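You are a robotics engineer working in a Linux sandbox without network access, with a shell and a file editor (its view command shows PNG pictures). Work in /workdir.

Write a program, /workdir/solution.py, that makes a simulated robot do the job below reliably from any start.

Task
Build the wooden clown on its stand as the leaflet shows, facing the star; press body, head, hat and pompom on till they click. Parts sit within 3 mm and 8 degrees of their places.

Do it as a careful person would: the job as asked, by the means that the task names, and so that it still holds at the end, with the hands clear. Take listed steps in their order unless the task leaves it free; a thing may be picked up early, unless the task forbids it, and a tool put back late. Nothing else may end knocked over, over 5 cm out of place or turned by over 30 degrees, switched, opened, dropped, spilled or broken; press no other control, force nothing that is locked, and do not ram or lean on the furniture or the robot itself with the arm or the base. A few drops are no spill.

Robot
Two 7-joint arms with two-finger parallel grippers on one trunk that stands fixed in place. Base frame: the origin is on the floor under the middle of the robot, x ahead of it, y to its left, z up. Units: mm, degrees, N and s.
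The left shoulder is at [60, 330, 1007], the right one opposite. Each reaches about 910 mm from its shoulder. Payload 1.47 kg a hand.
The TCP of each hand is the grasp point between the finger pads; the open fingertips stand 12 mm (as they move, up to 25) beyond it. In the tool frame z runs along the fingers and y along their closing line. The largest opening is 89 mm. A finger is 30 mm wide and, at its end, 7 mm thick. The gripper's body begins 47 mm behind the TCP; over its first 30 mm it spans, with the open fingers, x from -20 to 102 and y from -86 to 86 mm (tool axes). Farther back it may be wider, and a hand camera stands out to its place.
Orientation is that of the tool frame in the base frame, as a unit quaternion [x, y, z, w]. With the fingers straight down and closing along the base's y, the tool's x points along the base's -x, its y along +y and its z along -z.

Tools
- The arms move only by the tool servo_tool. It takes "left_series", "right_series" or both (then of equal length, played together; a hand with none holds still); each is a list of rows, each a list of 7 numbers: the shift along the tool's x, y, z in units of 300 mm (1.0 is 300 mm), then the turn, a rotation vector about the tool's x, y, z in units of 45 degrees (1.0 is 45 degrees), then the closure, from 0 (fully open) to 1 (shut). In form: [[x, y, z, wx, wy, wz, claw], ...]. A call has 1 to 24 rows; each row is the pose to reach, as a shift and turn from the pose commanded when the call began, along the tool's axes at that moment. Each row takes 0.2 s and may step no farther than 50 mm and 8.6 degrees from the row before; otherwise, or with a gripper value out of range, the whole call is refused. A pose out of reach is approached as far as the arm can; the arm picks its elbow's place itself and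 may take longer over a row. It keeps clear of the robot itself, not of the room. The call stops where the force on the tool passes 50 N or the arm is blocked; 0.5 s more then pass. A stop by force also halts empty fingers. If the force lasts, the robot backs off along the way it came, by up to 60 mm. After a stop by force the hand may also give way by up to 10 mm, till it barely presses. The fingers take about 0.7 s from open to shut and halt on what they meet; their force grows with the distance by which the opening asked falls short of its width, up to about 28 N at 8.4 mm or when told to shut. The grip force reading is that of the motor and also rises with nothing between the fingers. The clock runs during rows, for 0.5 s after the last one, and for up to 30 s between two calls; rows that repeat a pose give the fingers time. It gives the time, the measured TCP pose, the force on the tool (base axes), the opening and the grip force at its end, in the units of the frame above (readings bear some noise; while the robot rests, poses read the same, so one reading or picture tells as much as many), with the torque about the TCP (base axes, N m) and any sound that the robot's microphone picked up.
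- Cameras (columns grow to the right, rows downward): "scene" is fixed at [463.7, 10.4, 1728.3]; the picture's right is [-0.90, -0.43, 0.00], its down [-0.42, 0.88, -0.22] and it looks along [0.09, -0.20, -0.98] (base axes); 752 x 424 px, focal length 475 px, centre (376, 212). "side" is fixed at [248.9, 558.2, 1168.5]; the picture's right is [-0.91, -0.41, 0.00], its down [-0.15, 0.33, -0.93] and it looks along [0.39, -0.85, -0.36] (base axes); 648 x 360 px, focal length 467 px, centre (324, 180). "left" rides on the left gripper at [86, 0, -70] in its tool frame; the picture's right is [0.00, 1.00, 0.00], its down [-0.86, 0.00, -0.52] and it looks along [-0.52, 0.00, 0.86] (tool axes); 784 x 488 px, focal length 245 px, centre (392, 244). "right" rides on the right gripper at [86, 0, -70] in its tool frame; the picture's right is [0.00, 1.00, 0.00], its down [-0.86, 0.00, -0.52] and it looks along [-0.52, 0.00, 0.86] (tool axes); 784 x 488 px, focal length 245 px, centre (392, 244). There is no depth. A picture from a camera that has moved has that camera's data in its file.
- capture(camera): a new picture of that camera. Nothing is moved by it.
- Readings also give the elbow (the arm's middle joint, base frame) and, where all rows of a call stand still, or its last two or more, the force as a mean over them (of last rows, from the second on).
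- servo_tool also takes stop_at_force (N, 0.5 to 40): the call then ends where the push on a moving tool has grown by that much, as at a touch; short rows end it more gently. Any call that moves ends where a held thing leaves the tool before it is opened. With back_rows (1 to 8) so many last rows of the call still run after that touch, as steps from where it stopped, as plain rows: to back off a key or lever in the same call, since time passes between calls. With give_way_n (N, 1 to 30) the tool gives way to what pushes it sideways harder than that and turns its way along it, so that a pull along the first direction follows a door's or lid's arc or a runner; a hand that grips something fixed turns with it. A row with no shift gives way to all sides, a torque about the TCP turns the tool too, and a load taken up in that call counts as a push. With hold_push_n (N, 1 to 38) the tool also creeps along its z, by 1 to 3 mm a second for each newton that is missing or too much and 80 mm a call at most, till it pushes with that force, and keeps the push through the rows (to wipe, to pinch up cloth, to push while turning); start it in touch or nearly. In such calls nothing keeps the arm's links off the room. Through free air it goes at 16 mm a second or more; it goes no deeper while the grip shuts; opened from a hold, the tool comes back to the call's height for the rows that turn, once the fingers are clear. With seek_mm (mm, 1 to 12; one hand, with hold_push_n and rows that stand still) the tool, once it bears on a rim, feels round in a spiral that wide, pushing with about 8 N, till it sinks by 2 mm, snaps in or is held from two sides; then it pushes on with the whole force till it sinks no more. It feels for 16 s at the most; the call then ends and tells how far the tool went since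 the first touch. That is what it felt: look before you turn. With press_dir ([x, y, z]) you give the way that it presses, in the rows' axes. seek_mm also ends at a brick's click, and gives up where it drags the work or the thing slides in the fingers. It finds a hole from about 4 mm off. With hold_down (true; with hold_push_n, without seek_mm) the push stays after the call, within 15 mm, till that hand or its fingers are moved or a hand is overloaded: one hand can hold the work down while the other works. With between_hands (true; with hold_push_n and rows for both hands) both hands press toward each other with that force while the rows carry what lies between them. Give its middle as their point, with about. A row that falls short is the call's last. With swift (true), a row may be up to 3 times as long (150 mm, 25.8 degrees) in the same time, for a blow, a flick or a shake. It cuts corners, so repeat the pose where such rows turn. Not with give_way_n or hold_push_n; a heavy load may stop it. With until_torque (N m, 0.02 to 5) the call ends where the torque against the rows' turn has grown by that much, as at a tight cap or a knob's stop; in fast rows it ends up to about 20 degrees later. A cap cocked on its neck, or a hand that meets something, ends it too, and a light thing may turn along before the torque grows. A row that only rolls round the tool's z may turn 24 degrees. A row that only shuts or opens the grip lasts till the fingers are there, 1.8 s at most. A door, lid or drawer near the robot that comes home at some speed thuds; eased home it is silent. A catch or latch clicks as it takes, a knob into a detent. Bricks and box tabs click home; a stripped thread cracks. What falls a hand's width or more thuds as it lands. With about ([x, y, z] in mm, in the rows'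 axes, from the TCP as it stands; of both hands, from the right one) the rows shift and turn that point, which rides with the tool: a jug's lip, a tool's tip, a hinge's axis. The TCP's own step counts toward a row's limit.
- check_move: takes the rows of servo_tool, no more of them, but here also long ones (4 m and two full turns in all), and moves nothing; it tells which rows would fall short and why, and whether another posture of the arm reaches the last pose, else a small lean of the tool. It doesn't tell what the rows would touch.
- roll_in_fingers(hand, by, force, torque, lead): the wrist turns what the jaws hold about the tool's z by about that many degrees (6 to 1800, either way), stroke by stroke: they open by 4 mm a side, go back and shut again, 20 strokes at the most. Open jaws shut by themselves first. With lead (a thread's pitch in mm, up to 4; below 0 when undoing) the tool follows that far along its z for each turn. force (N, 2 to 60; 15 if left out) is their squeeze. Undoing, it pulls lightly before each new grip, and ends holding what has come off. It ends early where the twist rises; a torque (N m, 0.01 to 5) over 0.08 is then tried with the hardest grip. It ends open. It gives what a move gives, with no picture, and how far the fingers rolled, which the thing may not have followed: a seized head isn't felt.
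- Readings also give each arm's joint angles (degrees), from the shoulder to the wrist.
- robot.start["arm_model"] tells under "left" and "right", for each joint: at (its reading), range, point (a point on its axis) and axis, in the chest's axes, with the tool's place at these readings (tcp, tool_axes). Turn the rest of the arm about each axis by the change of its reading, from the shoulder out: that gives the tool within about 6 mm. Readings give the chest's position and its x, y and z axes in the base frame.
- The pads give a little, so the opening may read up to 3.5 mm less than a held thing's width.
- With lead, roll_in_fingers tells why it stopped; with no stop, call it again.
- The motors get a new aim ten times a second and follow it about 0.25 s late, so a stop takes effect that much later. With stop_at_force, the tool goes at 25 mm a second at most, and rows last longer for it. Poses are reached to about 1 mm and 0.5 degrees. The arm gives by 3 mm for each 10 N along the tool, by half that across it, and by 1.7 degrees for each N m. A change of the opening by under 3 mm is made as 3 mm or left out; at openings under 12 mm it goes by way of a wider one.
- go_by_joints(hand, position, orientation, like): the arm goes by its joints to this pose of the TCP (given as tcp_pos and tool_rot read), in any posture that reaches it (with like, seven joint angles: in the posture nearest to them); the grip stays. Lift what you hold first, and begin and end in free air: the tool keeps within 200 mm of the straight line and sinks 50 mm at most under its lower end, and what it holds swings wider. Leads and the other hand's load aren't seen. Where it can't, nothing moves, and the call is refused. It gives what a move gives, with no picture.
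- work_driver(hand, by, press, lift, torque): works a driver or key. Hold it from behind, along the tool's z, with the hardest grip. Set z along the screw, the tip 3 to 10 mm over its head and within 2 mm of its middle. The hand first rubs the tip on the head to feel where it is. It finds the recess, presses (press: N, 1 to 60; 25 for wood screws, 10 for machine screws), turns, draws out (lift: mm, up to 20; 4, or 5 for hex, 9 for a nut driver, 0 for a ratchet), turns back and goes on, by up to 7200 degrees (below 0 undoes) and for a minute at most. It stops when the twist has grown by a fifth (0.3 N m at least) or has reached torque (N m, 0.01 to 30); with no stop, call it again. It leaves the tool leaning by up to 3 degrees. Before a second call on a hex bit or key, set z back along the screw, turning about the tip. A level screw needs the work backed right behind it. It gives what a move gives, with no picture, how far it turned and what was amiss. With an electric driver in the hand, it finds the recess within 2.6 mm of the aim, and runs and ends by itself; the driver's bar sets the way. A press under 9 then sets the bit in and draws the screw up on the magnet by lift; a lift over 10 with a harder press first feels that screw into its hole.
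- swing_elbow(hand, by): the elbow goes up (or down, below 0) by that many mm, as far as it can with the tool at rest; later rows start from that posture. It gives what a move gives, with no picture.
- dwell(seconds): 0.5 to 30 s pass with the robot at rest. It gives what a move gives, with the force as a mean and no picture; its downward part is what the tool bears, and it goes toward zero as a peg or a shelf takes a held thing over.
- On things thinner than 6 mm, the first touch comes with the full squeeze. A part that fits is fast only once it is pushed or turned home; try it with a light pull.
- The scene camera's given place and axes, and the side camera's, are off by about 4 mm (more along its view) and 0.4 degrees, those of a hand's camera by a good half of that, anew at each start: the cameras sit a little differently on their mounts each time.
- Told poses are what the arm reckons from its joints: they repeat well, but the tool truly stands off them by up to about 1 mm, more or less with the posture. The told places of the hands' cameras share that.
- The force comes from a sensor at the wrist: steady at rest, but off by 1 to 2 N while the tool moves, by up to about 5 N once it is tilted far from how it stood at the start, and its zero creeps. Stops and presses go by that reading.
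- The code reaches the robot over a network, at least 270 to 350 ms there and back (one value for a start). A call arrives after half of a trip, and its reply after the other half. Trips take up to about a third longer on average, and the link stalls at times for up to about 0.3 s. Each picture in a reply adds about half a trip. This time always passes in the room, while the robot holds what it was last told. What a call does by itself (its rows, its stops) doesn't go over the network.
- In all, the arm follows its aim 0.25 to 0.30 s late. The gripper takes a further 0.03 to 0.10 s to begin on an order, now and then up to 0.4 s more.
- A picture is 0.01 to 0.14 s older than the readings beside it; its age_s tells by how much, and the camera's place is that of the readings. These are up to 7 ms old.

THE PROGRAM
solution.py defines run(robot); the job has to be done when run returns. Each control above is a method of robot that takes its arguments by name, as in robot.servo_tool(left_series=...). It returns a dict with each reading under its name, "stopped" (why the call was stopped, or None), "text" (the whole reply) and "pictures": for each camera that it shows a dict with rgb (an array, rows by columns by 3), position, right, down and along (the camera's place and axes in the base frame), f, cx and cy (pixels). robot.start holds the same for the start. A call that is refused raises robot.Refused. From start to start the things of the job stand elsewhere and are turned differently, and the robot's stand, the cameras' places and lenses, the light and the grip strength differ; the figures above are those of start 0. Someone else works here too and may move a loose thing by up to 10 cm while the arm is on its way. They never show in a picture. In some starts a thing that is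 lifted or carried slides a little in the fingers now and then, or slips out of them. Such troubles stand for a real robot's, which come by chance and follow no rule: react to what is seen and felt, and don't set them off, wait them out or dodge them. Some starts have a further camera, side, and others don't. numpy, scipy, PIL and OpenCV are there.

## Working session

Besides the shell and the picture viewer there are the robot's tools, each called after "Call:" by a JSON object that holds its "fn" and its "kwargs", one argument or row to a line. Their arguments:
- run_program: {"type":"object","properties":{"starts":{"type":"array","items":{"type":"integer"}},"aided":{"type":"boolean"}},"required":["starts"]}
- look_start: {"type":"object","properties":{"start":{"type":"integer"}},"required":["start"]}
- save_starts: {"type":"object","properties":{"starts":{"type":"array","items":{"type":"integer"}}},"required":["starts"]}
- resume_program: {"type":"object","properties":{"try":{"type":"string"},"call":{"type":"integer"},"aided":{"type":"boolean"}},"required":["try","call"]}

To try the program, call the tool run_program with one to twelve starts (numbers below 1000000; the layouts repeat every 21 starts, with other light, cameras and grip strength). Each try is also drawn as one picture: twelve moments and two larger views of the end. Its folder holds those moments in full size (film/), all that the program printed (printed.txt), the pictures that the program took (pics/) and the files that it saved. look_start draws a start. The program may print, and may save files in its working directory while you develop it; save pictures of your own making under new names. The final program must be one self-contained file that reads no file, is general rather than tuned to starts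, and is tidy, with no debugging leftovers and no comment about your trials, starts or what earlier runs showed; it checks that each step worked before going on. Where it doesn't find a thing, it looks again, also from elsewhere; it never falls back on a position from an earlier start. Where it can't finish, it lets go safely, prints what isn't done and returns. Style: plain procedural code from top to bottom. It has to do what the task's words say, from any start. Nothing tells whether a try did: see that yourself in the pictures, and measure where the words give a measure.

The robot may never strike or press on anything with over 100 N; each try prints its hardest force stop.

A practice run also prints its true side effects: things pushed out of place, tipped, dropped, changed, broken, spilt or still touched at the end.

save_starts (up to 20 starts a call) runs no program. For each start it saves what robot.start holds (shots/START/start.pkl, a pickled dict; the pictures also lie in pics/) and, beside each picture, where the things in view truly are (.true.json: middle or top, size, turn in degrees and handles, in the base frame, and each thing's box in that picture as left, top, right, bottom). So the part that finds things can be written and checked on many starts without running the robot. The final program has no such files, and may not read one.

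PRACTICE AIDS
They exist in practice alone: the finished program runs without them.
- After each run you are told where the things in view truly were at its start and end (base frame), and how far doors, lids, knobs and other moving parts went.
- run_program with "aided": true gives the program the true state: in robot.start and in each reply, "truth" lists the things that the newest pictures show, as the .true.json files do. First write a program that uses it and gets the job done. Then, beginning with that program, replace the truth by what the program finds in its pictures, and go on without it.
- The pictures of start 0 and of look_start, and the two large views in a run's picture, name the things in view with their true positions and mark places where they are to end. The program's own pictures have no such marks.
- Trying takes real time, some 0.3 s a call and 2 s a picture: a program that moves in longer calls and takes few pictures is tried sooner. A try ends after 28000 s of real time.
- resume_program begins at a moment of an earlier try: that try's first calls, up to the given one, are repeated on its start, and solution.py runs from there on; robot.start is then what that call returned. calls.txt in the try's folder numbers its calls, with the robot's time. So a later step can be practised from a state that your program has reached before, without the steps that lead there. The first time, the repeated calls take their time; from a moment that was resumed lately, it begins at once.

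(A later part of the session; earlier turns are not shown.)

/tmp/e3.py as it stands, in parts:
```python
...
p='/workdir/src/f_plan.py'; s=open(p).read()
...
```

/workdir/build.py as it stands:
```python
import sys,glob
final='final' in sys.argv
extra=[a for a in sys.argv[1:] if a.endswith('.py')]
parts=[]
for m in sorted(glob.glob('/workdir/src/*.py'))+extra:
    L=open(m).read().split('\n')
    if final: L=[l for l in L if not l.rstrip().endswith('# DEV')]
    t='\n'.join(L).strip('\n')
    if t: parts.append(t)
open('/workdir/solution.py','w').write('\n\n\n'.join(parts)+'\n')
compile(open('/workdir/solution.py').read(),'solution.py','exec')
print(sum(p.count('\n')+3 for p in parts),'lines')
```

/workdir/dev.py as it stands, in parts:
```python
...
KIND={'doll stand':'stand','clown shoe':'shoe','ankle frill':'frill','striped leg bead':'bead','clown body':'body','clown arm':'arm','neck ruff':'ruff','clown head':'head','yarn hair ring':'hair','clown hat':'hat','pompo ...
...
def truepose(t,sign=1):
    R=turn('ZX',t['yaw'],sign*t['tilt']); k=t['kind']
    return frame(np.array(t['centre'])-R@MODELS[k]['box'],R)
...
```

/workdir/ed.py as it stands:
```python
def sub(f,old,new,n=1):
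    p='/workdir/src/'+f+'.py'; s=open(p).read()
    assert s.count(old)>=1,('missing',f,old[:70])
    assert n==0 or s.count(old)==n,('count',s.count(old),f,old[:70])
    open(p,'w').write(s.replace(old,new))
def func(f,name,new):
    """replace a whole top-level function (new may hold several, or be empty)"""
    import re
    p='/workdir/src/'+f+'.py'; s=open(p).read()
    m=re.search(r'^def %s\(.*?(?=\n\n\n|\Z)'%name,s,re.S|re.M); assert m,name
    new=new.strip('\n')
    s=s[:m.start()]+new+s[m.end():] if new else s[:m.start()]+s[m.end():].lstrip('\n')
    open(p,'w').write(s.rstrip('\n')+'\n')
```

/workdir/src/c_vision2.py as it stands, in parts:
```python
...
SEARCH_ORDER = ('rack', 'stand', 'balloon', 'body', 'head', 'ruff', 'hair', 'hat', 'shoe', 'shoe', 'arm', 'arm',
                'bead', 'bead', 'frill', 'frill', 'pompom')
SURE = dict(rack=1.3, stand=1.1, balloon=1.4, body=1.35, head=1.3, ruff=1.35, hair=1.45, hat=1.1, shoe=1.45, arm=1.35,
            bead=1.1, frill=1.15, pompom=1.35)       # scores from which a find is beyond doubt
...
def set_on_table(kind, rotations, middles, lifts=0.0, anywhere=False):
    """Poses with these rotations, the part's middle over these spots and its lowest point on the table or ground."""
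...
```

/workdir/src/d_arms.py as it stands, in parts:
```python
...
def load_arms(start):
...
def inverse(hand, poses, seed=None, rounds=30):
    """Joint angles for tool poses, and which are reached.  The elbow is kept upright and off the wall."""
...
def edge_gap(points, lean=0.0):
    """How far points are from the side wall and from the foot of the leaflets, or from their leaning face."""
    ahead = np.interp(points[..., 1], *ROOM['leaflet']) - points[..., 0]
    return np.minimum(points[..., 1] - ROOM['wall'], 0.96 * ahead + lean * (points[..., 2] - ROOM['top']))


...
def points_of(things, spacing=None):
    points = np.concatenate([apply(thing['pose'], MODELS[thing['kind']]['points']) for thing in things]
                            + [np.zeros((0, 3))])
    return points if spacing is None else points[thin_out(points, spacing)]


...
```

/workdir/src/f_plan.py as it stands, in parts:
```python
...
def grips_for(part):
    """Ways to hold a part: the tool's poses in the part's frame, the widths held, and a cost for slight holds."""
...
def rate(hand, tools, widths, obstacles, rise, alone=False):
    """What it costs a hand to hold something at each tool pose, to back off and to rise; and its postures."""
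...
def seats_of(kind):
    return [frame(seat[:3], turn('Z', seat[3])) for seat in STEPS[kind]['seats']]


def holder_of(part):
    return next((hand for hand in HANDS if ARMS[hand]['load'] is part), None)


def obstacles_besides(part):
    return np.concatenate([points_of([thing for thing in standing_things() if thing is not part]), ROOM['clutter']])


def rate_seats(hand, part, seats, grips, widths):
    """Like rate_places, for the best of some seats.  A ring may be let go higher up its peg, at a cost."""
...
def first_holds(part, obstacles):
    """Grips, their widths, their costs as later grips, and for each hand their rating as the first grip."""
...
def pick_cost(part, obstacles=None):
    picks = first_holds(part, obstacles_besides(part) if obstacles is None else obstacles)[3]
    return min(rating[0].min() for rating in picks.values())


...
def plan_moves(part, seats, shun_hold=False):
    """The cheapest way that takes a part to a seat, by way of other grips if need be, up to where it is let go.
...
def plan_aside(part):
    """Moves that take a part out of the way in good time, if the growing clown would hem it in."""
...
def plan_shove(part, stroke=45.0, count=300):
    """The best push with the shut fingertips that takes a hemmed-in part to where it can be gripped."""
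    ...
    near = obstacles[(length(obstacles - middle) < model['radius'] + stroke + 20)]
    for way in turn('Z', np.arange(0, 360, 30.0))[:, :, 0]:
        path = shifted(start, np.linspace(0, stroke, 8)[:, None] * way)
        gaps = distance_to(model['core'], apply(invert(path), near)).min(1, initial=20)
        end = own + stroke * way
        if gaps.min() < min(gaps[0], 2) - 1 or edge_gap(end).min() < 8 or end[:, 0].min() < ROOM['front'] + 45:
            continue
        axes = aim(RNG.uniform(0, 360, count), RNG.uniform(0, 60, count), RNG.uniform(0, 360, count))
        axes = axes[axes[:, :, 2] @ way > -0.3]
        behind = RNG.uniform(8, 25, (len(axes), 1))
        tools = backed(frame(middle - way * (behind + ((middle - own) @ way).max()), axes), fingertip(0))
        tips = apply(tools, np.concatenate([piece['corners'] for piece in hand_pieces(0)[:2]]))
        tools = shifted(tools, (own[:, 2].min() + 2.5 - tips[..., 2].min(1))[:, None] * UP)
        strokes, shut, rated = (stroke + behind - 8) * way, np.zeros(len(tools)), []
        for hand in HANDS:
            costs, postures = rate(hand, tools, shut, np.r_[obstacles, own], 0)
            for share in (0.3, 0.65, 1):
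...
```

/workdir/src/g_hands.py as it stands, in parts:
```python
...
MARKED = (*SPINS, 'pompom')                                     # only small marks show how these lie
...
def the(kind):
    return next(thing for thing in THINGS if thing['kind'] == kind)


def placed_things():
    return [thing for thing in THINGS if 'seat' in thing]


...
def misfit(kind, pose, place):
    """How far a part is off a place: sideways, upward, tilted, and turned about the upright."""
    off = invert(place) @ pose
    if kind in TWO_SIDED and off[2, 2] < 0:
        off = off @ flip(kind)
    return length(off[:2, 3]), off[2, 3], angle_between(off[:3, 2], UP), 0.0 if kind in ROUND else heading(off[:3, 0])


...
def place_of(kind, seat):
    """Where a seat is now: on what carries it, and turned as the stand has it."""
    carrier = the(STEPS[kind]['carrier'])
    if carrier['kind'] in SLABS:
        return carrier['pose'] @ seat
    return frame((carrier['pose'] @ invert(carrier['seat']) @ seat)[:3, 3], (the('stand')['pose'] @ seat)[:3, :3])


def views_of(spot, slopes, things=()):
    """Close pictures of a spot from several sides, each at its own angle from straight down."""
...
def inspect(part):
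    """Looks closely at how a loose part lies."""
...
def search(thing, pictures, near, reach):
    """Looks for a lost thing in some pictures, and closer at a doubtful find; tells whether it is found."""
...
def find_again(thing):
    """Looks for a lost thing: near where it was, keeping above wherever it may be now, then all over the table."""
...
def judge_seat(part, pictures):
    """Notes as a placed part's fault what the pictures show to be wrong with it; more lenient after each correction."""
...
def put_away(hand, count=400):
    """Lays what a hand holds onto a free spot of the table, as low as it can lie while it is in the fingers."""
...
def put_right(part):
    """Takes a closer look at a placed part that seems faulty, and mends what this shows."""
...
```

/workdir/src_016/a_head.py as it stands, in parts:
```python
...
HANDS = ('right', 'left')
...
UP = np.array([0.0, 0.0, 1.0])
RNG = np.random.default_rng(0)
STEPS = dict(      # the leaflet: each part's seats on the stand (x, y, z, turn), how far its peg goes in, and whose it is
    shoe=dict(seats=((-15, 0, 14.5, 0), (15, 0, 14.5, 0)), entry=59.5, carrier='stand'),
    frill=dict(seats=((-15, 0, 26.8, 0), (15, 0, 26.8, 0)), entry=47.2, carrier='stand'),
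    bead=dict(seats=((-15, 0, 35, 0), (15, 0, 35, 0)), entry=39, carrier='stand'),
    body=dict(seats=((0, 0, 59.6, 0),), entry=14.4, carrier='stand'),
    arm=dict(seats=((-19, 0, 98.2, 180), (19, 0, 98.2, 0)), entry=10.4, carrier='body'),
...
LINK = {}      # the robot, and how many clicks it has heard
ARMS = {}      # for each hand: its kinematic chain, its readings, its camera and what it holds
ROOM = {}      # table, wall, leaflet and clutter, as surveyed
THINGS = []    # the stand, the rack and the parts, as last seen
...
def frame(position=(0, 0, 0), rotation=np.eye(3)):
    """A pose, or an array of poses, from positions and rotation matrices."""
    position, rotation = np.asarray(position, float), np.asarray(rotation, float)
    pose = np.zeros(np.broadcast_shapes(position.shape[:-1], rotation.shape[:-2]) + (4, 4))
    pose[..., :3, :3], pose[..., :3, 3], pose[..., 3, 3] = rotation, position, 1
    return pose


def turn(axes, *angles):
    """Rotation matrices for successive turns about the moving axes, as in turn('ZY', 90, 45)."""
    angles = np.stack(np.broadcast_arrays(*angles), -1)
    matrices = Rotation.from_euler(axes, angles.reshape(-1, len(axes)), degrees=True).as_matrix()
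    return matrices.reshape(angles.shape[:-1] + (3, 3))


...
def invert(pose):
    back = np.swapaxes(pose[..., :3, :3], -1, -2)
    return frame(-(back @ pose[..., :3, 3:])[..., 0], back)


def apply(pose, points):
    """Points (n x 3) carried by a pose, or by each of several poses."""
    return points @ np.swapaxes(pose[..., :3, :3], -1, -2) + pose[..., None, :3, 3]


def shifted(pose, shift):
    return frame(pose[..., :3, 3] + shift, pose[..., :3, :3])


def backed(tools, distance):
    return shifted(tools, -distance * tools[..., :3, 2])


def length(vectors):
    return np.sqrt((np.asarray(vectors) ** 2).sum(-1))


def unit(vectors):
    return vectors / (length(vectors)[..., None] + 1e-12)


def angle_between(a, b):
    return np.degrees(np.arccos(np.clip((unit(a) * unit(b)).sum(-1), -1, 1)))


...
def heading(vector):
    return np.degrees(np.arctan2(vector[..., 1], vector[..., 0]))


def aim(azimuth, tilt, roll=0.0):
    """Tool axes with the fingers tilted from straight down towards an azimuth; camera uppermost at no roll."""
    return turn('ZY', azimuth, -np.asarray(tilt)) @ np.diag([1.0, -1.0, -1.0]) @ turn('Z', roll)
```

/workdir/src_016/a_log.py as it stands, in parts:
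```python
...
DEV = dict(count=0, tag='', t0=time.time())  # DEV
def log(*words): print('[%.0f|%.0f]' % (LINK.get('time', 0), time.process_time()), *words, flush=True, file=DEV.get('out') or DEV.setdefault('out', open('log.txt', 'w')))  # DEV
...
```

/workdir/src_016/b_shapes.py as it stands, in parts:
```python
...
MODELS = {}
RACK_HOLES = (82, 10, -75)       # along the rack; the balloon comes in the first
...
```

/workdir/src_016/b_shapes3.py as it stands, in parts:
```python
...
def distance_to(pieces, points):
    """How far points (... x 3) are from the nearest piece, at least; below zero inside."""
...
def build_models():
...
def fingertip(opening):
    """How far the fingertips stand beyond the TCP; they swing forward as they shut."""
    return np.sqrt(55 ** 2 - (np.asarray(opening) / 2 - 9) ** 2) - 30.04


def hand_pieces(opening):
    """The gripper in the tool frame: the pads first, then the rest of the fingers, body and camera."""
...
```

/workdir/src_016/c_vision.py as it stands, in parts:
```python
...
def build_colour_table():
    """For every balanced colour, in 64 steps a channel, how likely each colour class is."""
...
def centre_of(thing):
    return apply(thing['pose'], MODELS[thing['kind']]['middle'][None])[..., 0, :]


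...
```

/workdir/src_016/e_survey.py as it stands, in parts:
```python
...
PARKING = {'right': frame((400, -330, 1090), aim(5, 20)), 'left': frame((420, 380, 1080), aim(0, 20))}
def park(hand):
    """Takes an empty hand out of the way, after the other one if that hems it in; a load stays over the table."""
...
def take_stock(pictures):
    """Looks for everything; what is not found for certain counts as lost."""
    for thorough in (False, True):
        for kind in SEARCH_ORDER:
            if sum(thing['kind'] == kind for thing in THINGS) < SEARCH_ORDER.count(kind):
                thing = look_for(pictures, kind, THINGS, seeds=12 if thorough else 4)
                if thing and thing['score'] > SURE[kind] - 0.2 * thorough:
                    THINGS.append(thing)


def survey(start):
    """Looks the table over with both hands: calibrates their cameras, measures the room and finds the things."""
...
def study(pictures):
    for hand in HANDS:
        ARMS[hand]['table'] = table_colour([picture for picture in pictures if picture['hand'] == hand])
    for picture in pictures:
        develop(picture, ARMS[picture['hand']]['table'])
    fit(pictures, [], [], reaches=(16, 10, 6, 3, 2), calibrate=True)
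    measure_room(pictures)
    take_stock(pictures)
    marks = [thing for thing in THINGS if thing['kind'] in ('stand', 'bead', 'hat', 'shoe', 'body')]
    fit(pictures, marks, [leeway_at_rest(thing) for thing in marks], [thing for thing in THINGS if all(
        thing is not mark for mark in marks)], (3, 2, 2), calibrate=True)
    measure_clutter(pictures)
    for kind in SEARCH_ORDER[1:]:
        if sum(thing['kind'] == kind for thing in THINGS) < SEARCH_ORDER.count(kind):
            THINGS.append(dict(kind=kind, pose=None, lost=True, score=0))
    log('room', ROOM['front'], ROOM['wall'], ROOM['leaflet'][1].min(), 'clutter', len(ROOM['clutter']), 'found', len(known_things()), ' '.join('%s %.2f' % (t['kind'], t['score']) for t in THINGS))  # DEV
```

```bash
cd /workdir && cat > src/h_job.py <<'EOF'
# ---------------------------------------------------------------- the job

ACTIONS = {'pick': pick, 'pass': pass_over, 'set down': set_down, 'mount': mount, 'shove': shove}


def free_seats(kind):
    taken = [thing['seat'][0, 3] for thing in placed_things() if thing['kind'] == kind]
    return [seat for seat in seats_of(kind) if seat[0, 3] not in taken]


def unfinished(kind):
    """The parts of a kind that are still to be worked on, the most pressing first."""
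    parts = [thing for thing in THINGS if thing['kind'] == kind
             and ('seat' not in thing or thing['fault'] and thing.get('corrections', 0) + thing.get('searches', 0) < 5)]
    return sorted(parts, key=lambda part: (not holder_of(part), 'seat' not in part, part.get('setbacks', 0) // 3,
                                           not part.get('fallen'), not part.get('lost')))


def needs_a_look(part):
    doubtful = part['kind'] in MARKED or part.get('fallen') or part['score'] < SURE[part['kind']]
    return doubtful and not part.get('looked') and not holder_of(part)


def carry_out(part, moves):
    for move in moves:
        DEV['tag'] = part['kind'] + ' ' + move['action']; log('==', DEV['tag'], move['hand'], 'tilt %.0f' % angle_between((move.get('place', np.eye(4)) @ move.get('grip', move.get('tool')))[:3, 2], -UP), 'width', move.get('width'))  # DEV
        ACTIONS[move['action']](part, move)
    for arm in ARMS.values():
        arm['barred'] = []


def set_aside(part):
    """Takes a part of a later step out of the way, if it lies where the growing clown would hem it in."""
    stand = the('stand')
    if stand.get('lost') or part.get('lost') or length((centre_of(part) - centre_of(stand))[:2]) > 150:
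        return
    moves = plan_aside(part)
    if moves and needs_a_look(part):
        inspect(part)
        return set_aside(part)
    carry_out(part, moves)


def move_balloon(part):
    """Plants the balloon in another hole of its rack, if that lets a hand get at a part; tells whether it does."""
    balloon, step = the('balloon'), STEPS['balloon']
    former, costs = balloon['pose'], {}
    if (balloon is part or balloon.get('lost') or 'seat' in balloon or balloon.get('moves', 0) > 2 or former[2, 2] < 0.9
            or length(centre_of(balloon) - centre_of(part)) > 220 or the('rack').get('lost')):
        return False
    for along in RACK_HOLES:
        balloon['pose'] = the('rack')['pose'] @ frame((along, 0, 2))
        if length(balloon['pose'][:3, 3] - former[:3, 3]) > 30:
            costs[along] = pick_cost(part) + pick_cost(balloon)
    balloon['pose'] = former
    if not np.isfinite(min(costs.values())):
        return False
    log('move balloon', costs)  # DEV
    STEPS['balloon'] = dict(seats=((min(costs, key=costs.get), 0, 2, 0),), entry=14, carrier='rack')
    try:
        work(['balloon'])
    finally:
        STEPS['balloon'] = step
        balloon.pop('seat', None)
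        balloon.update(moves=balloon.get('moves', 0) + 1, corrections=0, misses=0, tries=0)
        part['misses'] = 0
    return True


def check_clown():
    """Looks the clown over for parts that have been turned or knocked off since they were placed."""
    DEV['tag'] = 'check'  # DEV
    parts = [part for part in placed_things() if part['kind'] in ('shoe', 'arm', 'head', 'pompom', 'balloon')]
    height = 97 if 'seat' in the('body') else 40
    pictures = views_of(the('stand')['pose'][:3, 3] + height * UP, (70, 70, 45), parts) if parts else []
    for part in parts if pictures else []:
        part['corrections'] = 1
        judge_seat(part, pictures)


def advance(part):
    """Does the next thing that a part needs."""
    for thing in THINGS:
        if thing.get('lost') and (thing['pose'] is not None or thing is part or thing['kind'] == 'stand'):
            return find_again(thing)
    if ROOM.pop('jostled', False):
        return check_clown()
    if 'seat' in part:
        return put_right(part)
    if needs_a_look(part):
        return inspect(part)
    hand = holder_of(part)
    failures = part.get('setbacks', 0) - ARMS[hand]['since'] if hand else 0
    seats = [place_of(part['kind'], seat) for seat in free_seats(part['kind'])]
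    moves = plan_moves(part, seats, failures > 2) if (failures < 6 if hand else part.get('misses', 0) < 4) else []
    if not moves and hand:
        return put_away(hand)
    if not moves and not part.get('looked'):
        return inspect(part)
    if moves or not move_balloon(part):
        carry_out(part, moves or [plan_shove(part)])


def attempt(action, part):
    """Does something to a part, with nothing else in the hands; a setback is told and counted."""
    try:
        for hand in HANDS:
            if ARMS[hand]['load'] is not part:
                put_away(hand)
        action(part)
    except Setback as setback:
        log('SETBACK', setback)  # DEV
        DEV['setbacks'] = DEV.get('setbacks', 0) + 1  # DEV
        print(setback)
        part['setbacks'] = part.get('setbacks', 0) + 1
    except Exception:  # DEV
        import traceback; log('EXCEPTION', traceback.format_exc()); print(traceback.format_exc()[-300:])  # DEV
        DEV['setbacks'] = DEV.get('setbacks', 0) + 5  # DEV


def work(kinds):
    """Works on the earliest part of some steps that needs it; tells whether they all come to sit as they should."""
    while True:
        due = [part for kind in kinds for part in unfinished(kind)]
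        if not due:
            return True
        if DEV.get('setbacks', 0) > 26 or LINK['time'] > 4200: return False  # DEV
        due[0]['tries'] = due[0].get('tries', 0) + 1
        if due[0]['tries'] > 40 or any(thing.get('lost') and thing.get('searches', 0) > 2 for thing in THINGS):
            return False
        attempt(advance, due[0])


def build():
    """Follows the leaflet step by step, and then checks the clown till nothing more has to be mended."""
    kinds = list(STEPS)
    for done in range(1, len(kinds) + 1):
        for part in [thing for thing in THINGS if thing['kind'] in kinds[done:-1]]:
            attempt(set_aside, part)
        if not work(kinds[:done]):
            return
    for _ in range(3):
        attempt(lambda stand: check_clown(), the('stand'))
        corrections = sum(part.get('corrections', 0) for part in THINGS)
        if not work(kinds) or corrections == sum(part.get('corrections', 0) for part in THINGS):
            return


def clear_hands():
    for hand in HANDS:
        try:
            put_away(hand)
            park(hand)
        except Setback as setback:
            print(setback)


def run(robot):
    LINK['robot'] = robot
    build_models()
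    build_colour_table()
    load_arms(robot.start)
    try:
        survey(robot.start)
        build()
    except Setback as setback:
        print(setback)
    clear_hands()
    left = [thing for thing in THINGS if thing['kind'] in STEPS and ('seat' not in thing or thing['fault'])]
    for part in left:
        print('not done: the %s %s' % (part['kind'], part['fault'] if 'seat' in part else 'is not mounted'))
    print('the clown is built' if THINGS and not left else 'the clown is not finished')
EOF
cat > e.py <<'EOF'
from ed import *
sub('e_survey', "for kind in SEARCH_ORDER[1:]:", "for kind in SEARCH_ORDER:")
EOF
./py e.py
cat > tp.py <<'EOF'
exec(open('/workdir/dev.py').read())
DEV['out']=open('/dev/null','w')
def layout(n):
    rs=sorted(f for f in glob.glob('/workdir/rooms/*.pkl') if int(f.split('start')[-1][:-4])%21==n)
    load_arms(pickle.load(open(f'/workdir/shots/{n%20}/start.pkl','rb')))
    THINGS.clear()
    if rs:
        r=pickle.load(open(rs[-1],'rb')); ROOM.update(r['room']); THINGS[:]=r['things']
    else:
        T={}
        for f in glob.glob(f'/workdir/shots/{n}/pics/*.true.json')+glob.glob(f'/workdir/shots/{n}/*.true.json'):
            d=json.load(open(f)); d=d if isinstance(d,list) else d.get('things',d)
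            for t in d: T[(t['name'],tuple(t['centre']))]=t
        for t in T.values():
            t=dict(t,kind=KIND[t['name']]); p=truepose(t,1 if t['kind']!='arm' else RNG.choice([-1,1]))
            if t['kind']!='balloon' and not (t['kind']=='arm' and t['tilt']<20): p=set_on_table(t['kind'],p[:3,:3],apply(p,MODELS[t['kind']]['middle'][None])[0])
            THINGS.append(dict(kind=t['kind'],pose=p))
        y=[t for t in THINGS if t['kind']=='balloon'][0]['pose'][1,3]
        THINGS.append(dict(kind='rack',pose=frame((640,y+3,740))))
        ROOM.update(top=740.0, front=490.0, wall=y-600, leaflet=([0],[850.0]), clutter=np.zeros((0,3)))
    for h in HANDS: ARMS[h]['parked']=ARMS[h]['joints']=inverse(h,PARKING[h])[0][0]
def simulate(n):
    layout(n); stand=[t for t in THINGS if t['kind']=='stand'][0]; out=[]; T0=time.process_time(); kinds=list(STEPS)
    for k,kind in enumerate(kinds):
        t0=time.process_time()
        for part in [t for t in THINGS if t['kind'] in kinds[k+1:-1] and length((centre_of(t)-centre_of(stand))[:2])<150]:
            ms=plan_aside(part)
            if ms: part['pose']=ms[-1]['place']; out.append('[%s aside %s]'%(part['kind'],ms[0]['hand'][0]))
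        if time.process_time()-t0>8: out.append('(a%.0fs)'%(time.process_time()-t0))
        for part in [t for t in THINGS if t['kind']==kind]:
            s=kind+':'; t0=time.process_time(); seats=free_seats(kind)
            for _ in range(4):
                try:
                    ms=plan_moves(part,[stand['pose']@x for x in seats])
                    if not ms:
                        m=plan_shove(part); s+='S%s%d/%.0f '%(m['hand'][0],heading(m['stroke']),m['cost']); part['pose']=shifted(part['pose'],45*unit(m['stroke'])); continue
                except Setback as e: s+='FAIL(%s)'%str(e)[:10]; part.update(seat=seats[0],pose=stand['pose']@seats[0]); break
                for m in ms:
                    if m['action']=='mount':
                        seat=min(seats,key=lambda x:misfit(kind,m['place'],stand['pose']@x)[0])
                        part.update(seat=seat,pose=stand['pose']@seat); d=misfit(kind,m['place'],part['pose'])[1]
                        s+='M%d'%angle_between((m['place']@m['grip'])[:3,2],-UP)+('^%d'%(d+.5) if d>1 else '')
                    elif m['action']=='set down': part['pose']=m['place']; s+='_'
                    else: s+=('>' if m['action']=='pass' else '')+m['hand'][0].upper()
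                if 'seat' in part: break
            out.append(s+('(%.0fs)'%(time.process_time()-t0) if time.process_time()-t0>12 else ''))
    print(n,'%.0fs'%(time.process_time()-T0),' '.join(out),flush=True)
if __name__=='__main__':
    for n in sys.argv[1].split(','): simulate(int(n))
EOF
./py build.py; (./py tp.py 11,10,12,13,14 > /tmp/t1.txt 2>&1 &  ./py tp.py 20,7,15,16,17 > /tmp/t2.txt 2>&1; wait); cat /tmp/t1.txt /tmp/t2.txt
```

```text
2762 lines
11 83s shoe:RM0 shoe:RM0 frill:RM14 frill:RM14 bead:RM15 bead:RM15 body:L>RM45(16s) arm:FAIL(no hand ge) arm:L>RM31 ruff:RM45 head:R>LM29 hair:RM44 hat:RM45 pompom:RM44 balloon:RM60
10 64s shoe:RM0 shoe:RM0 frill:RM59 frill:RM59 bead:RM14 bead:RM15 body:L>RM30 arm:R>LM57 arm:LM55 ruff:RM30 head:R_RM44(17s) hair:RM29 hat:RM0 pompom:RM44 balloon:RM30
12 92s shoe:RM0 shoe:R_RM0 frill:RM14 frill:RM59 bead:RM14 bead:RM14 body:R_RM14 arm:R>LM49 arm:LM67 ruff:RM44 head:R>LM45 hair:RM44 hat:RM0 pompom:RM44 balloon:R>L>RM0(18s)
13 75s shoe:L_LM0 shoe:LM0 [arm aside l] (a10s) frill:RM60 frill:RM15 bead:RM15 bead:RM15 body:RM75 arm:RM89 arm:LM16 ruff:RM45 head:RM89 hair:RM45 hat:RM45 pompom:RM30 balloon:RM45
14 61s shoe:L_RM0 shoe:RM0 frill:RM15 frill:LM60 bead:RM15 bead:RM15 body:R>LM15 arm:RM0 arm:L>RM45 ruff:RM45 head:L>RM15 hair:RM45 hat:RM15 pompom:RM45 balloon:LM45
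20 56s [arm aside l] shoe:RM0 shoe:R>L>RM30^13 frill:RM14 frill:RM59 bead:LM14 bead:LM29 body:RM75 arm:R>LM17 arm:LM77 ruff:RM44 head:RM105 hair:LM44 hat:RM44 pompom:RM30 balloon:RM44
7 48s shoe:RM35 shoe:RM0 frill:RM59 frill:RM14 bead:RM14 bead:RM0 body:RM30 arm:R>L>RM30 arm:LM75 ruff:RM45 head:RM89 hair:LM45 hat:RM0 pompom:RM29 balloon:RM59
15 45s shoe:RM0 shoe:RM0 frill:RM15 frill:RM15 bead:RM0 bead:RM15 body:RM45 arm:L>RM47 arm:L>RM46 ruff:RM30 head:R>LM30(12s) hair:RM30 hat:RM0 pompom:RM45 balloon:RM45
16 48s [arm aside r] shoe:RM0 shoe:RM0^13 frill:LM30^6 frill:RM15 bead:RM15 bead:RM15 body:R>LM15 arm:R>LM40 arm:RM96 ruff:RM45 head:R>LM45 hair:LM45 hat:RM45 pompom:RM45 balloon:RM45
17 73s shoe:RM0 shoe:RM0 [arm aside r] frill:RM45 frill:LM60 bead:RM15 bead:RM45 body:R>LM30 arm:RM51 arm:L>RM30 ruff:RM45 head:R>LM15 hair:RM45 hat:RM45 pompom:LM60 balloon:FAIL(no hand ge)(24s)
```

```bash
cd /workdir && cat > e.py <<'EOF'
exec(open('tp.py').read().split("if __name__")[0])
layout(11)
arm=[t for t in THINGS if t['kind']=='arm' and centre_of(t)[0]>700][0]
def best(tag,ob=None):
    ob=obstacles_besides(arm) if ob is None else ob
    g,w,s,p=first_holds(arm,ob)
    for h in HANDS:
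        i=p[h][0].argmin(); T=p[h][1][i]@g[i]
        print(tag,h,'%.1f'%p[h][0][i],np.isfinite(p[h][0]).sum(),'z',T[:3,2],'x',T[:3,0],w[i])
best('start')
keep_=list(THINGS)
THINGS[:]=[t for t in keep_ if t['kind'] in('stand','rack','arm','balloon')]; best('only stand')
THINGS[:]=[t for t in keep_ if t['kind'] in('stand','rack','arm')]; best('no balloon')
THINGS[:]=[t for t in keep_ if t['kind'] in('arm',)]; best('nothing')
print(ROOM['leaflet'][1][::10])
layout(17)
st=the('stand'); print(centre_of(st),heading(st['pose'][:3,0]),centre_of(the('balloon')))
for k in list(STEPS)[:-1]:
    for t,s in zip([t for t in THINGS if t['kind']==k],seats_of(k)): t.update(pose=st['pose']@s,seat=s)
b=the('balloon'); print(pick_cost(b))
g,w,s=grips_for(b)
for h in HANDS: print(h,rate_seats(h,b,[st['pose']@seats_of('balloon')[0]],g,w)[0].min())
EOF
./py e.py
```

```text
start right inf 0 z [0.04 0.76 0.65] x [ 0.68  0.46 -0.57] 15.0
start left inf 0 z [0.04 0.76 0.65] x [ 0.68  0.46 -0.57] 15.0
only stand right inf 0 z [0.04 0.76 0.65] x [ 0.68  0.46 -0.57] 15.0
only stand left inf 0 z [0.04 0.76 0.65] x [ 0.68  0.46 -0.57] 15.0
no balloon right 10.0 1 z [ 0.12  0.23 -0.97] x [-0.68 -0.69 -0.25] 26.0
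no balloon left inf 0 z [0.04 0.76 0.65] x [ 0.68  0.46 -0.57] 15.0
nothing right 1.2 3 z [ 0.38  0.64 -0.67] x [0.34 0.57 0.75] 14.2
nothing left inf 0 z [0.04 0.76 0.65] x [ 0.68  0.46 -0.57] 15.0
[918. 918. 918. 918. 918. 918. 912. 886. 864. 842. 836. 836. 836. 836. 836. 836. 836. 836. 838. 838. 838. 838. 838. 840. 840. 840. 840. 840. 840. 842. 842. 842. 846. 882. 910. 918. 918. 856. 856. 856.]
[699.92 -45.13 750.08] -89.99999999999999 [723.01 116.99 823.7 ]
0.339506172842267
right 4.027350403076478
left inf
```

```bash
cd /workdir; cat > e.py <<'EOF'
from dev import *
s=pickle.load(open('shots/11/start.pkl','rb'))
m=s['arm_model']['right']
print(m['range']); print(np.array(m['point'])); print(np.array(m['axis'])); print(m['at'])
import re
q=[]
for f in glob.glob('runs/01[456]_*/log.txt'):
    for l in open(f):
        if '] hop' in l:
            a=re.search(r'q \[([^]]*)\] dq \[([^]]*)\]',l)
            q.append([*map(float,a[1].split()),*map(float,a[2].split())])
q=np.array(q); print(len(q))
for lo,hi in ((28,32),(32,36),(36,42),(42,50),(50,70),(70,200)):
    k=(q[:,3]>=lo)&(q[:,3]<hi); print(lo,hi,k.sum(),np.percentile(np.abs(q[k,7:]).max(1),[50,90,99]))
EOF
./py e.py
```

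```text
[[-175.0, 175.0], [-116.0, 118.0], [-175.0, 175.0], [-3.0, 181.0], [-175.0, 175.0], [-95.0, 178.0], [-175.0, 175.0]]
[[  60.  -330.     0. ]
 [  60.  -330.     0. ]
 [ -39.7 -374.   272. ]
 [   7.8 -362.6  291.2]
 [ 346.2 -274.2  322.1]
 [ 346.2 -274.2  322.1]
 [ 419.5 -254.   225.1]]
[[ 0.    0.    1.  ]
 [-0.4   0.91  0.  ]
 [-0.34 -0.15  0.93]
 [-0.26  0.96  0.06]
 [ 0.96  0.26 -0.13]
 [-0.27  0.96 -0.  ]
 [ 0.   -0.   -1.  ]]
[23.82, -21.84, -9.55, 119.25, -3.59, 82.31, -164.59]
9491Traceback (most recent call last):
  File "/workdir/e.py", line 14, in <module>
    k=(q[:,3]>=lo)&(q[:,3]<hi); print(lo,hi,k.sum(),np.percentile(np.abs(q[k,7:]).max(1),[50,90,99]))
                                                    ~~~~~~~~~~~~~^^^^^^^^^^^^^^^^^^^^^^^^^^^^^^^^^^^
    return _quantile_unchecked(
        a, q, axis, out, overwrite_input, method, keepdims, weights)
    return _ureduce(a,
                    func=_quantile_ureduce_func,
    ...<5 lines>...
                    overwrite_input=overwrite_input,
                    method=method)
    r = func(a, **kwargs)
    result = _quantile(arr,
                       quantiles=q,
    ...<2 lines>...
                       out=out,
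                       weights=wgt)
    slices_having_nans = np.isnan(arr[-1, ...])
                                  ~~~^^^^^^^^^
IndexError: index -1 is out of bounds for axis 0 with size 0
```

```bash
cd /workdir && sed -i 's/axes = axes\[axes\[:, :, 2\] @ way > -0.3\]/axes = axes[axes[:, :, 2] @ way > -0.55]/' src/f_plan.py && cat > e.py <<'EOF'
exec(open('tp.py').read().split("if __name__")[0])
layout(11)
DEV['out']=sys.stdout
arm=[t for t in THINGS if t['kind']=='arm' and centre_of(t)[0]>700][0]
for st in (45,80):
    t=time.time()
    try: m=plan_shove(arm,st,1500); print(st,m['tool'][:3,2],m['stroke'],time.time()-t)
    except Setback as e: print(e)
p=arm['pose']
for dx in (0,20):
  for dy in (-90,-70,-50,-30,30,60,90):
    arm['pose']=shifted(p,(dx,dy,0)); ob=np.r_[points_of([t for t in THINGS if t['kind'] in ('stand','rack','balloon')]+[dict(kind=k,pose=the('stand')['pose']@s) for k in ('shoe','frill','bead','body') for s in seats_of(k)]),ROOM['clutter']]
    print(dx,dy,'%.1f'%pick_cost(arm,ob))
EOF
./py e.py
```

```text
no hand gets at the arm
no hand gets at the arm
0 -90 1.1
0 -70 1.1
0 -50 3.2
0 -30 6.6
0 30 inf
0 60 inf
0 90 4.6
20 -90 1.2
20 -70 1.2
20 -50 1.2
20 -30 1.2
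20 30 inf
20 60 inf
20 90 4.8
```

```bash
cd /workdir && cat > e.py <<'EOF'
exec(open('tp.py').read().split("if __name__")[0])
layout(11)
DEV['out']=sys.stdout
arm=[t for t in THINGS if t['kind']=='arm' and centre_of(t)[0]>700][0]
stand=the('stand'); keep_=list(THINGS)
def sh(tag):
  for st in (45,):
    t=time.time(); print(tag)
    try: m=plan_shove(arm,st,1500); print(st,m['tool'][:3,2],m['stroke'],time.time()-t)
    except Setback as e: print(e)
THINGS[:]=[t for t in keep_ if t['kind']!='body']; sh('no body')
THINGS[:]=[t for t in keep_ if t['kind'] in ('stand','rack','balloon','arm','pompom','head')]+[dict(kind=k,pose=stand['pose']@s) for k in ('shoe','frill','bead','body') for s in seats_of(k)]; sh('built')
THINGS[:]=[t for t in THINGS if t['kind']!='balloon']; sh('built, no balloon')
EOF
./py e.py; ./lg 016_start11 2 902 950 | cut -c1-180 | grep -v -E "picture|hop|route|watch"
```

```text
no body
no hand gets at the arm
built
no hand gets at the arm
built, no balloon
no hand gets at the arm
[902|163] glide right [649.8 78.7 884.2] err [-0. -0.2 -0.2] F [ 0.7 0.9 -0.2] w 34.6 
[902|163] fitted balloon 0.07/213 <err [-2.4 9.1 -1. ] tilt 2/12 yaw 0> stand 0.62/10 <err [-0.5 -0.4 -0.5] tilt 0/0 yaw 0> rack 0.90/165 spread [0.8 0.4 0.8 0.6 1.8 7.7]
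[902|164] hanging support 0.93 against 0.07 <err [-0.3 -0. -1.4] tilt 12/12 yaw 0>
[902|164] SEAT balloon side 2.0 height 2.0 tilt 11.8 spin 0.0 None TRUE [-154.2 -49.7 61. ] size [27.0, 27.0, 115.0] tilt 12 yaw 39
[902|177] shove 90.0 right cost 30.0
[902|178] == arm shove right tilt 54 width None
[920|178] glide left [583.8 182.9 822.7] err [-0.6 -0. 0.7] F [-0.1 -0.1 -0.3] w 45.9 
[929|179] glide right [649.5 67.5 896. ] err [-0.2 -0.1 0.7] F [ 1. 0.8 -0.2] w 34.6 
[931|179] glide right [649.5 67.4 895.8] err [ 0. -0.1 -0.2] F [0.9 0.8 0. ] w 0.0 
[939|179] glide right [ 757.3 -143.4 788.2] err [ 0.3 -2. -0.3] F [ 1.1 0.9 -0.3] w 0.0 
[941|179] glide right [ 757.3 -114.4 769.7] err [-0.4 0.2 0.4] F [ 1.2 0.8 -0.2] w 0.0 
[944|179] glide right [757.7 -69.5 771.4] err [ 0.4 -1.2 1.7] F [ 0.8 -1.3 3.7] w 0.0 
[945|179] glide right [757.7 -69.6 771.4] err [-0.3 0.9 -1.4] F [ 1.1 -0.4 2.5] w 0.0 
[947|179] glide right [ 756.2 -109.2 796.8] err [-0.5 -0. -0.8] F [ 0.9 1.1 -0.1] w 0.0 
[949|179] glide right [ 755.7 -122.1 805.3] err [ 0.1 -0.5 -0.8] F [ 1.2 1. -0.4] w 0.0 
```

```bash
cd /workdir && cat > e.py <<'EOF'
exec(open('tp.py').read().split("if __name__")[0])
layout(11)
DEV['out']=sys.stdout
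part=[t for t in THINGS if t['kind']=='arm' and centre_of(t)[0]>700][0]
stand=the('stand'); keep_=list(THINGS)
THINGS[:]=[t for t in keep_ if t['kind']!='body']
stroke=45;count=600
model, start, middle = MODELS[part['kind']], part['pose'], centre_of(part)
obstacles, own, choices = obstacles_besides(part), points_of([part]), []
near = obstacles[(length(obstacles - middle) < model['radius'] + stroke + 20)]
for way in turn('Z', np.arange(0, 360, 30.0))[:, :, 0]:
    path = shifted(start, np.linspace(0, stroke, 8)[:, None] * way)
    gaps = distance_to(model['core'], apply(invert(path), near)).min(1, initial=20)
    end = own + stroke * way
    axes = aim(RNG.uniform(0, 360, count), RNG.uniform(0, 60, count), RNG.uniform(0, 360, count))
    axes = axes[axes[:, :, 2] @ way > -0.55]
    behind = RNG.uniform(8, 25, (len(axes), 1))
    tools = backed(frame(middle - way * (behind + ((middle - own) @ way).max()), axes), fingertip(0))
    tips = apply(tools, np.concatenate([piece['corners'] for piece in hand_pieces(0)[:2]]))
    tools = shifted(tools, (own[:, 2].min() + 2.5 - tips[..., 2].min(1))[:, None] * UP)
    shut=np.zeros(len(tools))
    print(heading(way).round(),gaps.round(1),edge_gap(end).min().round(),[(inverse(h,tools)[1].sum(),np.isfinite(rate(h,tools,shut,obstacles,0)[0]).sum(),np.isfinite(rate(h,tools,shut,np.r_[obstacles,own],0)[0]).sum()) for h in HANDS])
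EOF
./py e.py
```

```text
0.0 [ 0.4  6.6 12.  16.6 20.  20.  20.  20. ] 17.0 [(np.int64(267), np.int64(0), np.int64(0)), (np.int64(164), np.int64(0), np.int64(0))]
30.0 [ 0.4  5.9 10.9 14.9 18.9 20.  20.  20. ] 25.0 [(np.int64(303), np.int64(0), np.int64(0)), (np.int64(149), np.int64(0), np.int64(0))]
60.0 [ 0.4  3.4  6.6  9.7 11.9 14.7 16.7 19.1] 41.0 [(np.int64(299), np.int64(0), np.int64(0)), (np.int64(115), np.int64(0), np.int64(0))]
90.0 [0.4 0.3 0.3 0.3 0.3 0.4 0.5 0.4] 63.0 [(np.int64(231), np.int64(0), np.int64(0)), (np.int64(77), np.int64(0), np.int64(0))]
120.0 [ 0.4 -2.9 -4.8 -2.9 -5.3 -6.4 -5.1 -4.3] 84.0 [(np.int64(147), np.int64(7), np.int64(6)), (np.int64(31), np.int64(0), np.int64(0))]
150.0 [ 0.4 -4.1 -3.8 -6.4 -4.1 -5.6 -1.2 -1.1] 100.0 [(np.int64(106), np.int64(5), np.int64(4)), (np.int64(26), np.int64(3), np.int64(1))]
180.0 [ 0.4 -4.7 -5.6 -5.8 -6.8 -1.4 -1.4 -1.3] 104.0 [(np.int64(86), np.int64(5), np.int64(5)), (np.int64(35), np.int64(1), np.int64(1))]
-150.0 [ 0.4 -4.  -4.  -6.7 -4.  -5.4 -3.6 -4.6] 98.0 [(np.int64(77), np.int64(4), np.int64(2)), (np.int64(72), np.int64(1), np.int64(0))]
-120.0 [ 0.4 -2.9 -4.5 -2.6 -5.1 -6.2 -5.4 -6.9] 82.0 [(np.int64(91), np.int64(4), np.int64(2)), (np.int64(113), np.int64(2), np.int64(2))]
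-90.0 [0.4 0.3 0.3 0.4 2.2 4.2 7.4 9.7] 61.0 [(np.int64(142), np.int64(0), np.int64(0)), (np.int64(139), np.int64(0), np.int64(0))]
-60.0 [ 0.4  3.4  6.6  9.7 12.1 15.5 20.  20. ] 39.0 [(np.int64(187), np.int64(0), np.int64(0)), (np.int64(162), np.int64(0), np.int64(0))]
-30.0 [ 0.4  5.8 10.7 14.8 19.1 20.  20.  20. ] 23.0 [(np.int64(236), np.int64(0), np.int64(0)), (np.int64(164), np.int64(0), np.int64(0))]
```

```bash
cd /workdir && cat > e.py <<'EOF'
from ed import *
func('f_plan','plan_shove','''def plan_shove(part, coming, count=1200):
    """The best push with the shut fingertips that takes a hemmed-in part to where it is free of some coming obstacles.

    The push is the only move; there is none if no hand gets at the part.
    """
    model, start, middle = MODELS[part['kind']], part['pose'], centre_of(part)
    obstacles, own, choices = obstacles_besides(part), points_of([part]), []
    near, bottom = obstacles[length(obstacles - middle) < model['radius'] + 90], own[:, 2].min()
    for way in turn('Z', np.arange(0, 360, 30.0) + RNG.uniform(0, 30))[:, :, 0]:
        strokes = np.arange(0, 71, 5.0)
        gaps = distance_to(model['core'], apply(invert(shifted(start, strokes[:, None] * way)), near)).min(1, initial=20)
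        ends = own[::10] + strokes[:, None, None] * way
        free = (gaps > min(gaps[0], 2) - 2) & (edge_gap(ends).min(1) > 20) & (ends[..., 0].min(1) > ROOM['front'] + 45)
        stroke = strokes[np.minimum.accumulate(free)].max(initial=0)
        if stroke < 25:
            continue
        axes = aim(RNG.uniform(-100, 100, count), RNG.uniform(0, 65, count), RNG.uniform(0, 360, count))
        axes = axes[axes[:, :, 2] @ way > -0.55]
        behind, aside = RNG.uniform((5, -12), (25, 12), (len(axes), 2)).T[..., None]
        tips = middle - way * (behind + ((middle - own) @ way).max()) + aside * np.cross(UP, way)
        tools = backed(frame(tips, axes), fingertip(0))
        tips = apply(tools, np.concatenate([piece['corners'] for piece in hand_pieces(0)[:2]]))
        tools = shifted(tools, (bottom + 2.5 - tips[..., 2].min(1))[:, None] * UP)
        pushes, shut, rated = (stroke + behind - 8) * way, np.zeros(len(tools)), []
        for hand in HANDS:
            costs, postures = rate(hand, tools, shut, np.r_[obstacles, own], 0)
            for share in (0.25, 0.5, 0.75, 1):
                live = np.isfinite(costs)
                cost = rate(hand, shifted(tools, share * pushes)[live], shut[live], obstacles, 0)[0]
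                costs[live] += cost / 4
            costs += 3 * (1 - np.abs(way @ axes[:, :, :2]).max(1)) + np.abs(aside[:, 0]) / 5 + RNG.random(len(costs))
            i = costs.argmin()
            rated.append(dict(action='shove', cost=costs[i], hand=hand, tool=tools[i], posture=postures[i], stroke=pushes[i]))
        move = min(rated, key=lambda move: move['cost'])
        if np.isfinite(move['cost']):
            pushed = dict(part, pose=shifted(start, stroke * way))
            move['cost'] += 2 * min(15, pick_cost(pushed, coming)) - length(centre_of(pushed) - centre_of(the('stand'))) / 8
            choices.append(move)
            log('shove', heading(way).round(), stroke, move['hand'], 'cost %.1f' % move['cost'])  # DEV
    return sorted(choices, key=lambda move: move['cost'])[:1]
''')
EOF
./py e.py; cat > e.py <<'EOF'
exec(open('tp.py').read().split("if __name__")[0])
layout(11)
DEV['out']=sys.stdout
arm=[t for t in THINGS if t['kind']=='arm' and centre_of(t)[0]>700][0]
stand=the('stand'); keep_=list(THINGS)
built=[t for t in keep_ if t['kind'] in ('stand','rack','balloon','pompom','head')]+[dict(kind=k,pose=stand['pose']@s) for k in ('shoe','frill','bead','body') for s in seats_of(k)]
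def sh(tag):
    t=time.time(); print(tag)
    for m in plan_shove(arm,points_of(built)): print(m['tool'][:3,2],m['stroke'],time.time()-t)
sh('start')
THINGS[:]=[t for t in keep_ if t['kind']!='body']; sh('no body')
THINGS[:]=built+[arm]; sh('built')
THINGS[:]=[t for t in THINGS if t['kind']!='balloon']; sh('built, no balloon')
EOF
./py e.py
```

```text
start
[0|4] shove 79.0 35.0 right cost 26.3
[ 0.11  0.32 -0.94] [ 9.   46.77  0.  ] 4.717488050460815
no body
[0|8] shove 69.0 70.0 right cost 24.5
[ 0.08  0.85 -0.51] [31.07 80.47  0.  ] 3.633178949356079
built
built, no balloon
```

```bash
cd /workdir && grep -E "== .* shove" runs/01[3456]_*/log.txt | cut -c1-120; grep -n "^def hand_pieces" -A32 src/*.py | cut -c1-170; grep -n "^def fingertip" -A5 src/*.py
```

```text
runs/015_start10/log.txt:[703|119] == arm shove left tilt 40 width None
runs/015_start10/log.txt:[777|137] == arm shove left tilt 51 width None
runs/015_start12/log.txt:[273|83] == shoe shove left tilt 25 width None
runs/015_start12/log.txt:[366|99] == shoe shove right tilt 59 width None
runs/015_start12/log.txt:[456|116] == shoe shove right tilt 44 width None
runs/016_start11/log.txt:[902|178] == arm shove right tilt 54 width None
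runs/016_start11/log.txt:[995|213] == arm shove right tilt 44 width None
runs/016_start20/log.txt:[2558|410] == pompom shove left tilt 35 width None
src/b_shapes3.py:73:def hand_pieces(opening):
src/b_shapes3.py-74-    """The gripper in the tool frame: the pads first, then the rest of the fingers, body and camera."""
src/b_shapes3.py-75-    opening = round(float(opening) * 2) / 2
src/b_shapes3.py-76-    if ('hand', opening) not in MODELS:
src/b_shapes3.py-77-        y, z = opening / 2, fingertip(opening)
src/b_shapes3.py-78-        finger = [((-15.2, 15.2, y, y + 6.8, z), (-15.5, 15.5, y, y + 7.2, z - 38)),
src/b_shapes3.py-79-                  ((-10, 10, y + 6, y + 13.5, z - 11), (-11, 11, y + 2, y + 17, z - 40)),
src/b_shapes3.py-80-                  ((-13, 13, y + 1, y + 18, z - 38), (-13, 13, y + 6, y + 34, z - 62)),
src/b_shapes3.py-81-                  ((-8, 8, y + 18, y + 42, z - 56), (-8, 8, 30, y + 36, -100)),
src/b_shapes3.py-82-                  ((-13, 13, y + 4, y + 18, z - 48), (-13, 13, 12, 28, -76))]
src/b_shapes3.py-83-        pieces = [solid((DARK,), block(HOLE, *ends)['corners'] * [1, side, 1]) for ends in finger for side in (1, -1)]
src/b_shapes3.py-84-        MODELS['hand', opening] = pieces + [
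src/b_shapes3.py-85-            block((WHITE,), (-19, 19, -42, 42, -47), (-38, 38, -52, 52, -110)),
src/b_shapes3.py-86-            block((WHITE,), (-38, 38, -52, 52, -110), (-42, 42, -42, 42, -160)),
src/b_shapes3.py-87-            block((DARK,), (-55, -25, -16, 16, -78), (-55, -25, -16, 16, -125)),
src/b_shapes3.py-88-            block((DARK,), (72, 104, -16, 16, -62), (76, 116, -16, 16, -100)),
src/b_shapes3.py-89-            block((DARK,), (76, 100, -7, 7, -88), (30, 52, -7, 7, -140))]
src/b_shapes3.py-90-    return MODELS['hand', opening]
src/b_shapes3.py:68:def fingertip(opening):
src/b_shapes3.py-69-    """How far the fingertips stand beyond the TCP; they swing forward as they shut."""
src/b_shapes3.py-70-    return np.sqrt(55 ** 2 - (np.asarray(opening) / 2 - 9) ** 2) - 30.04
src/b_shapes3.py-71-
src/b_shapes3.py-72-
src/b_shapes3.py-73-def hand_pieces(opening):
```

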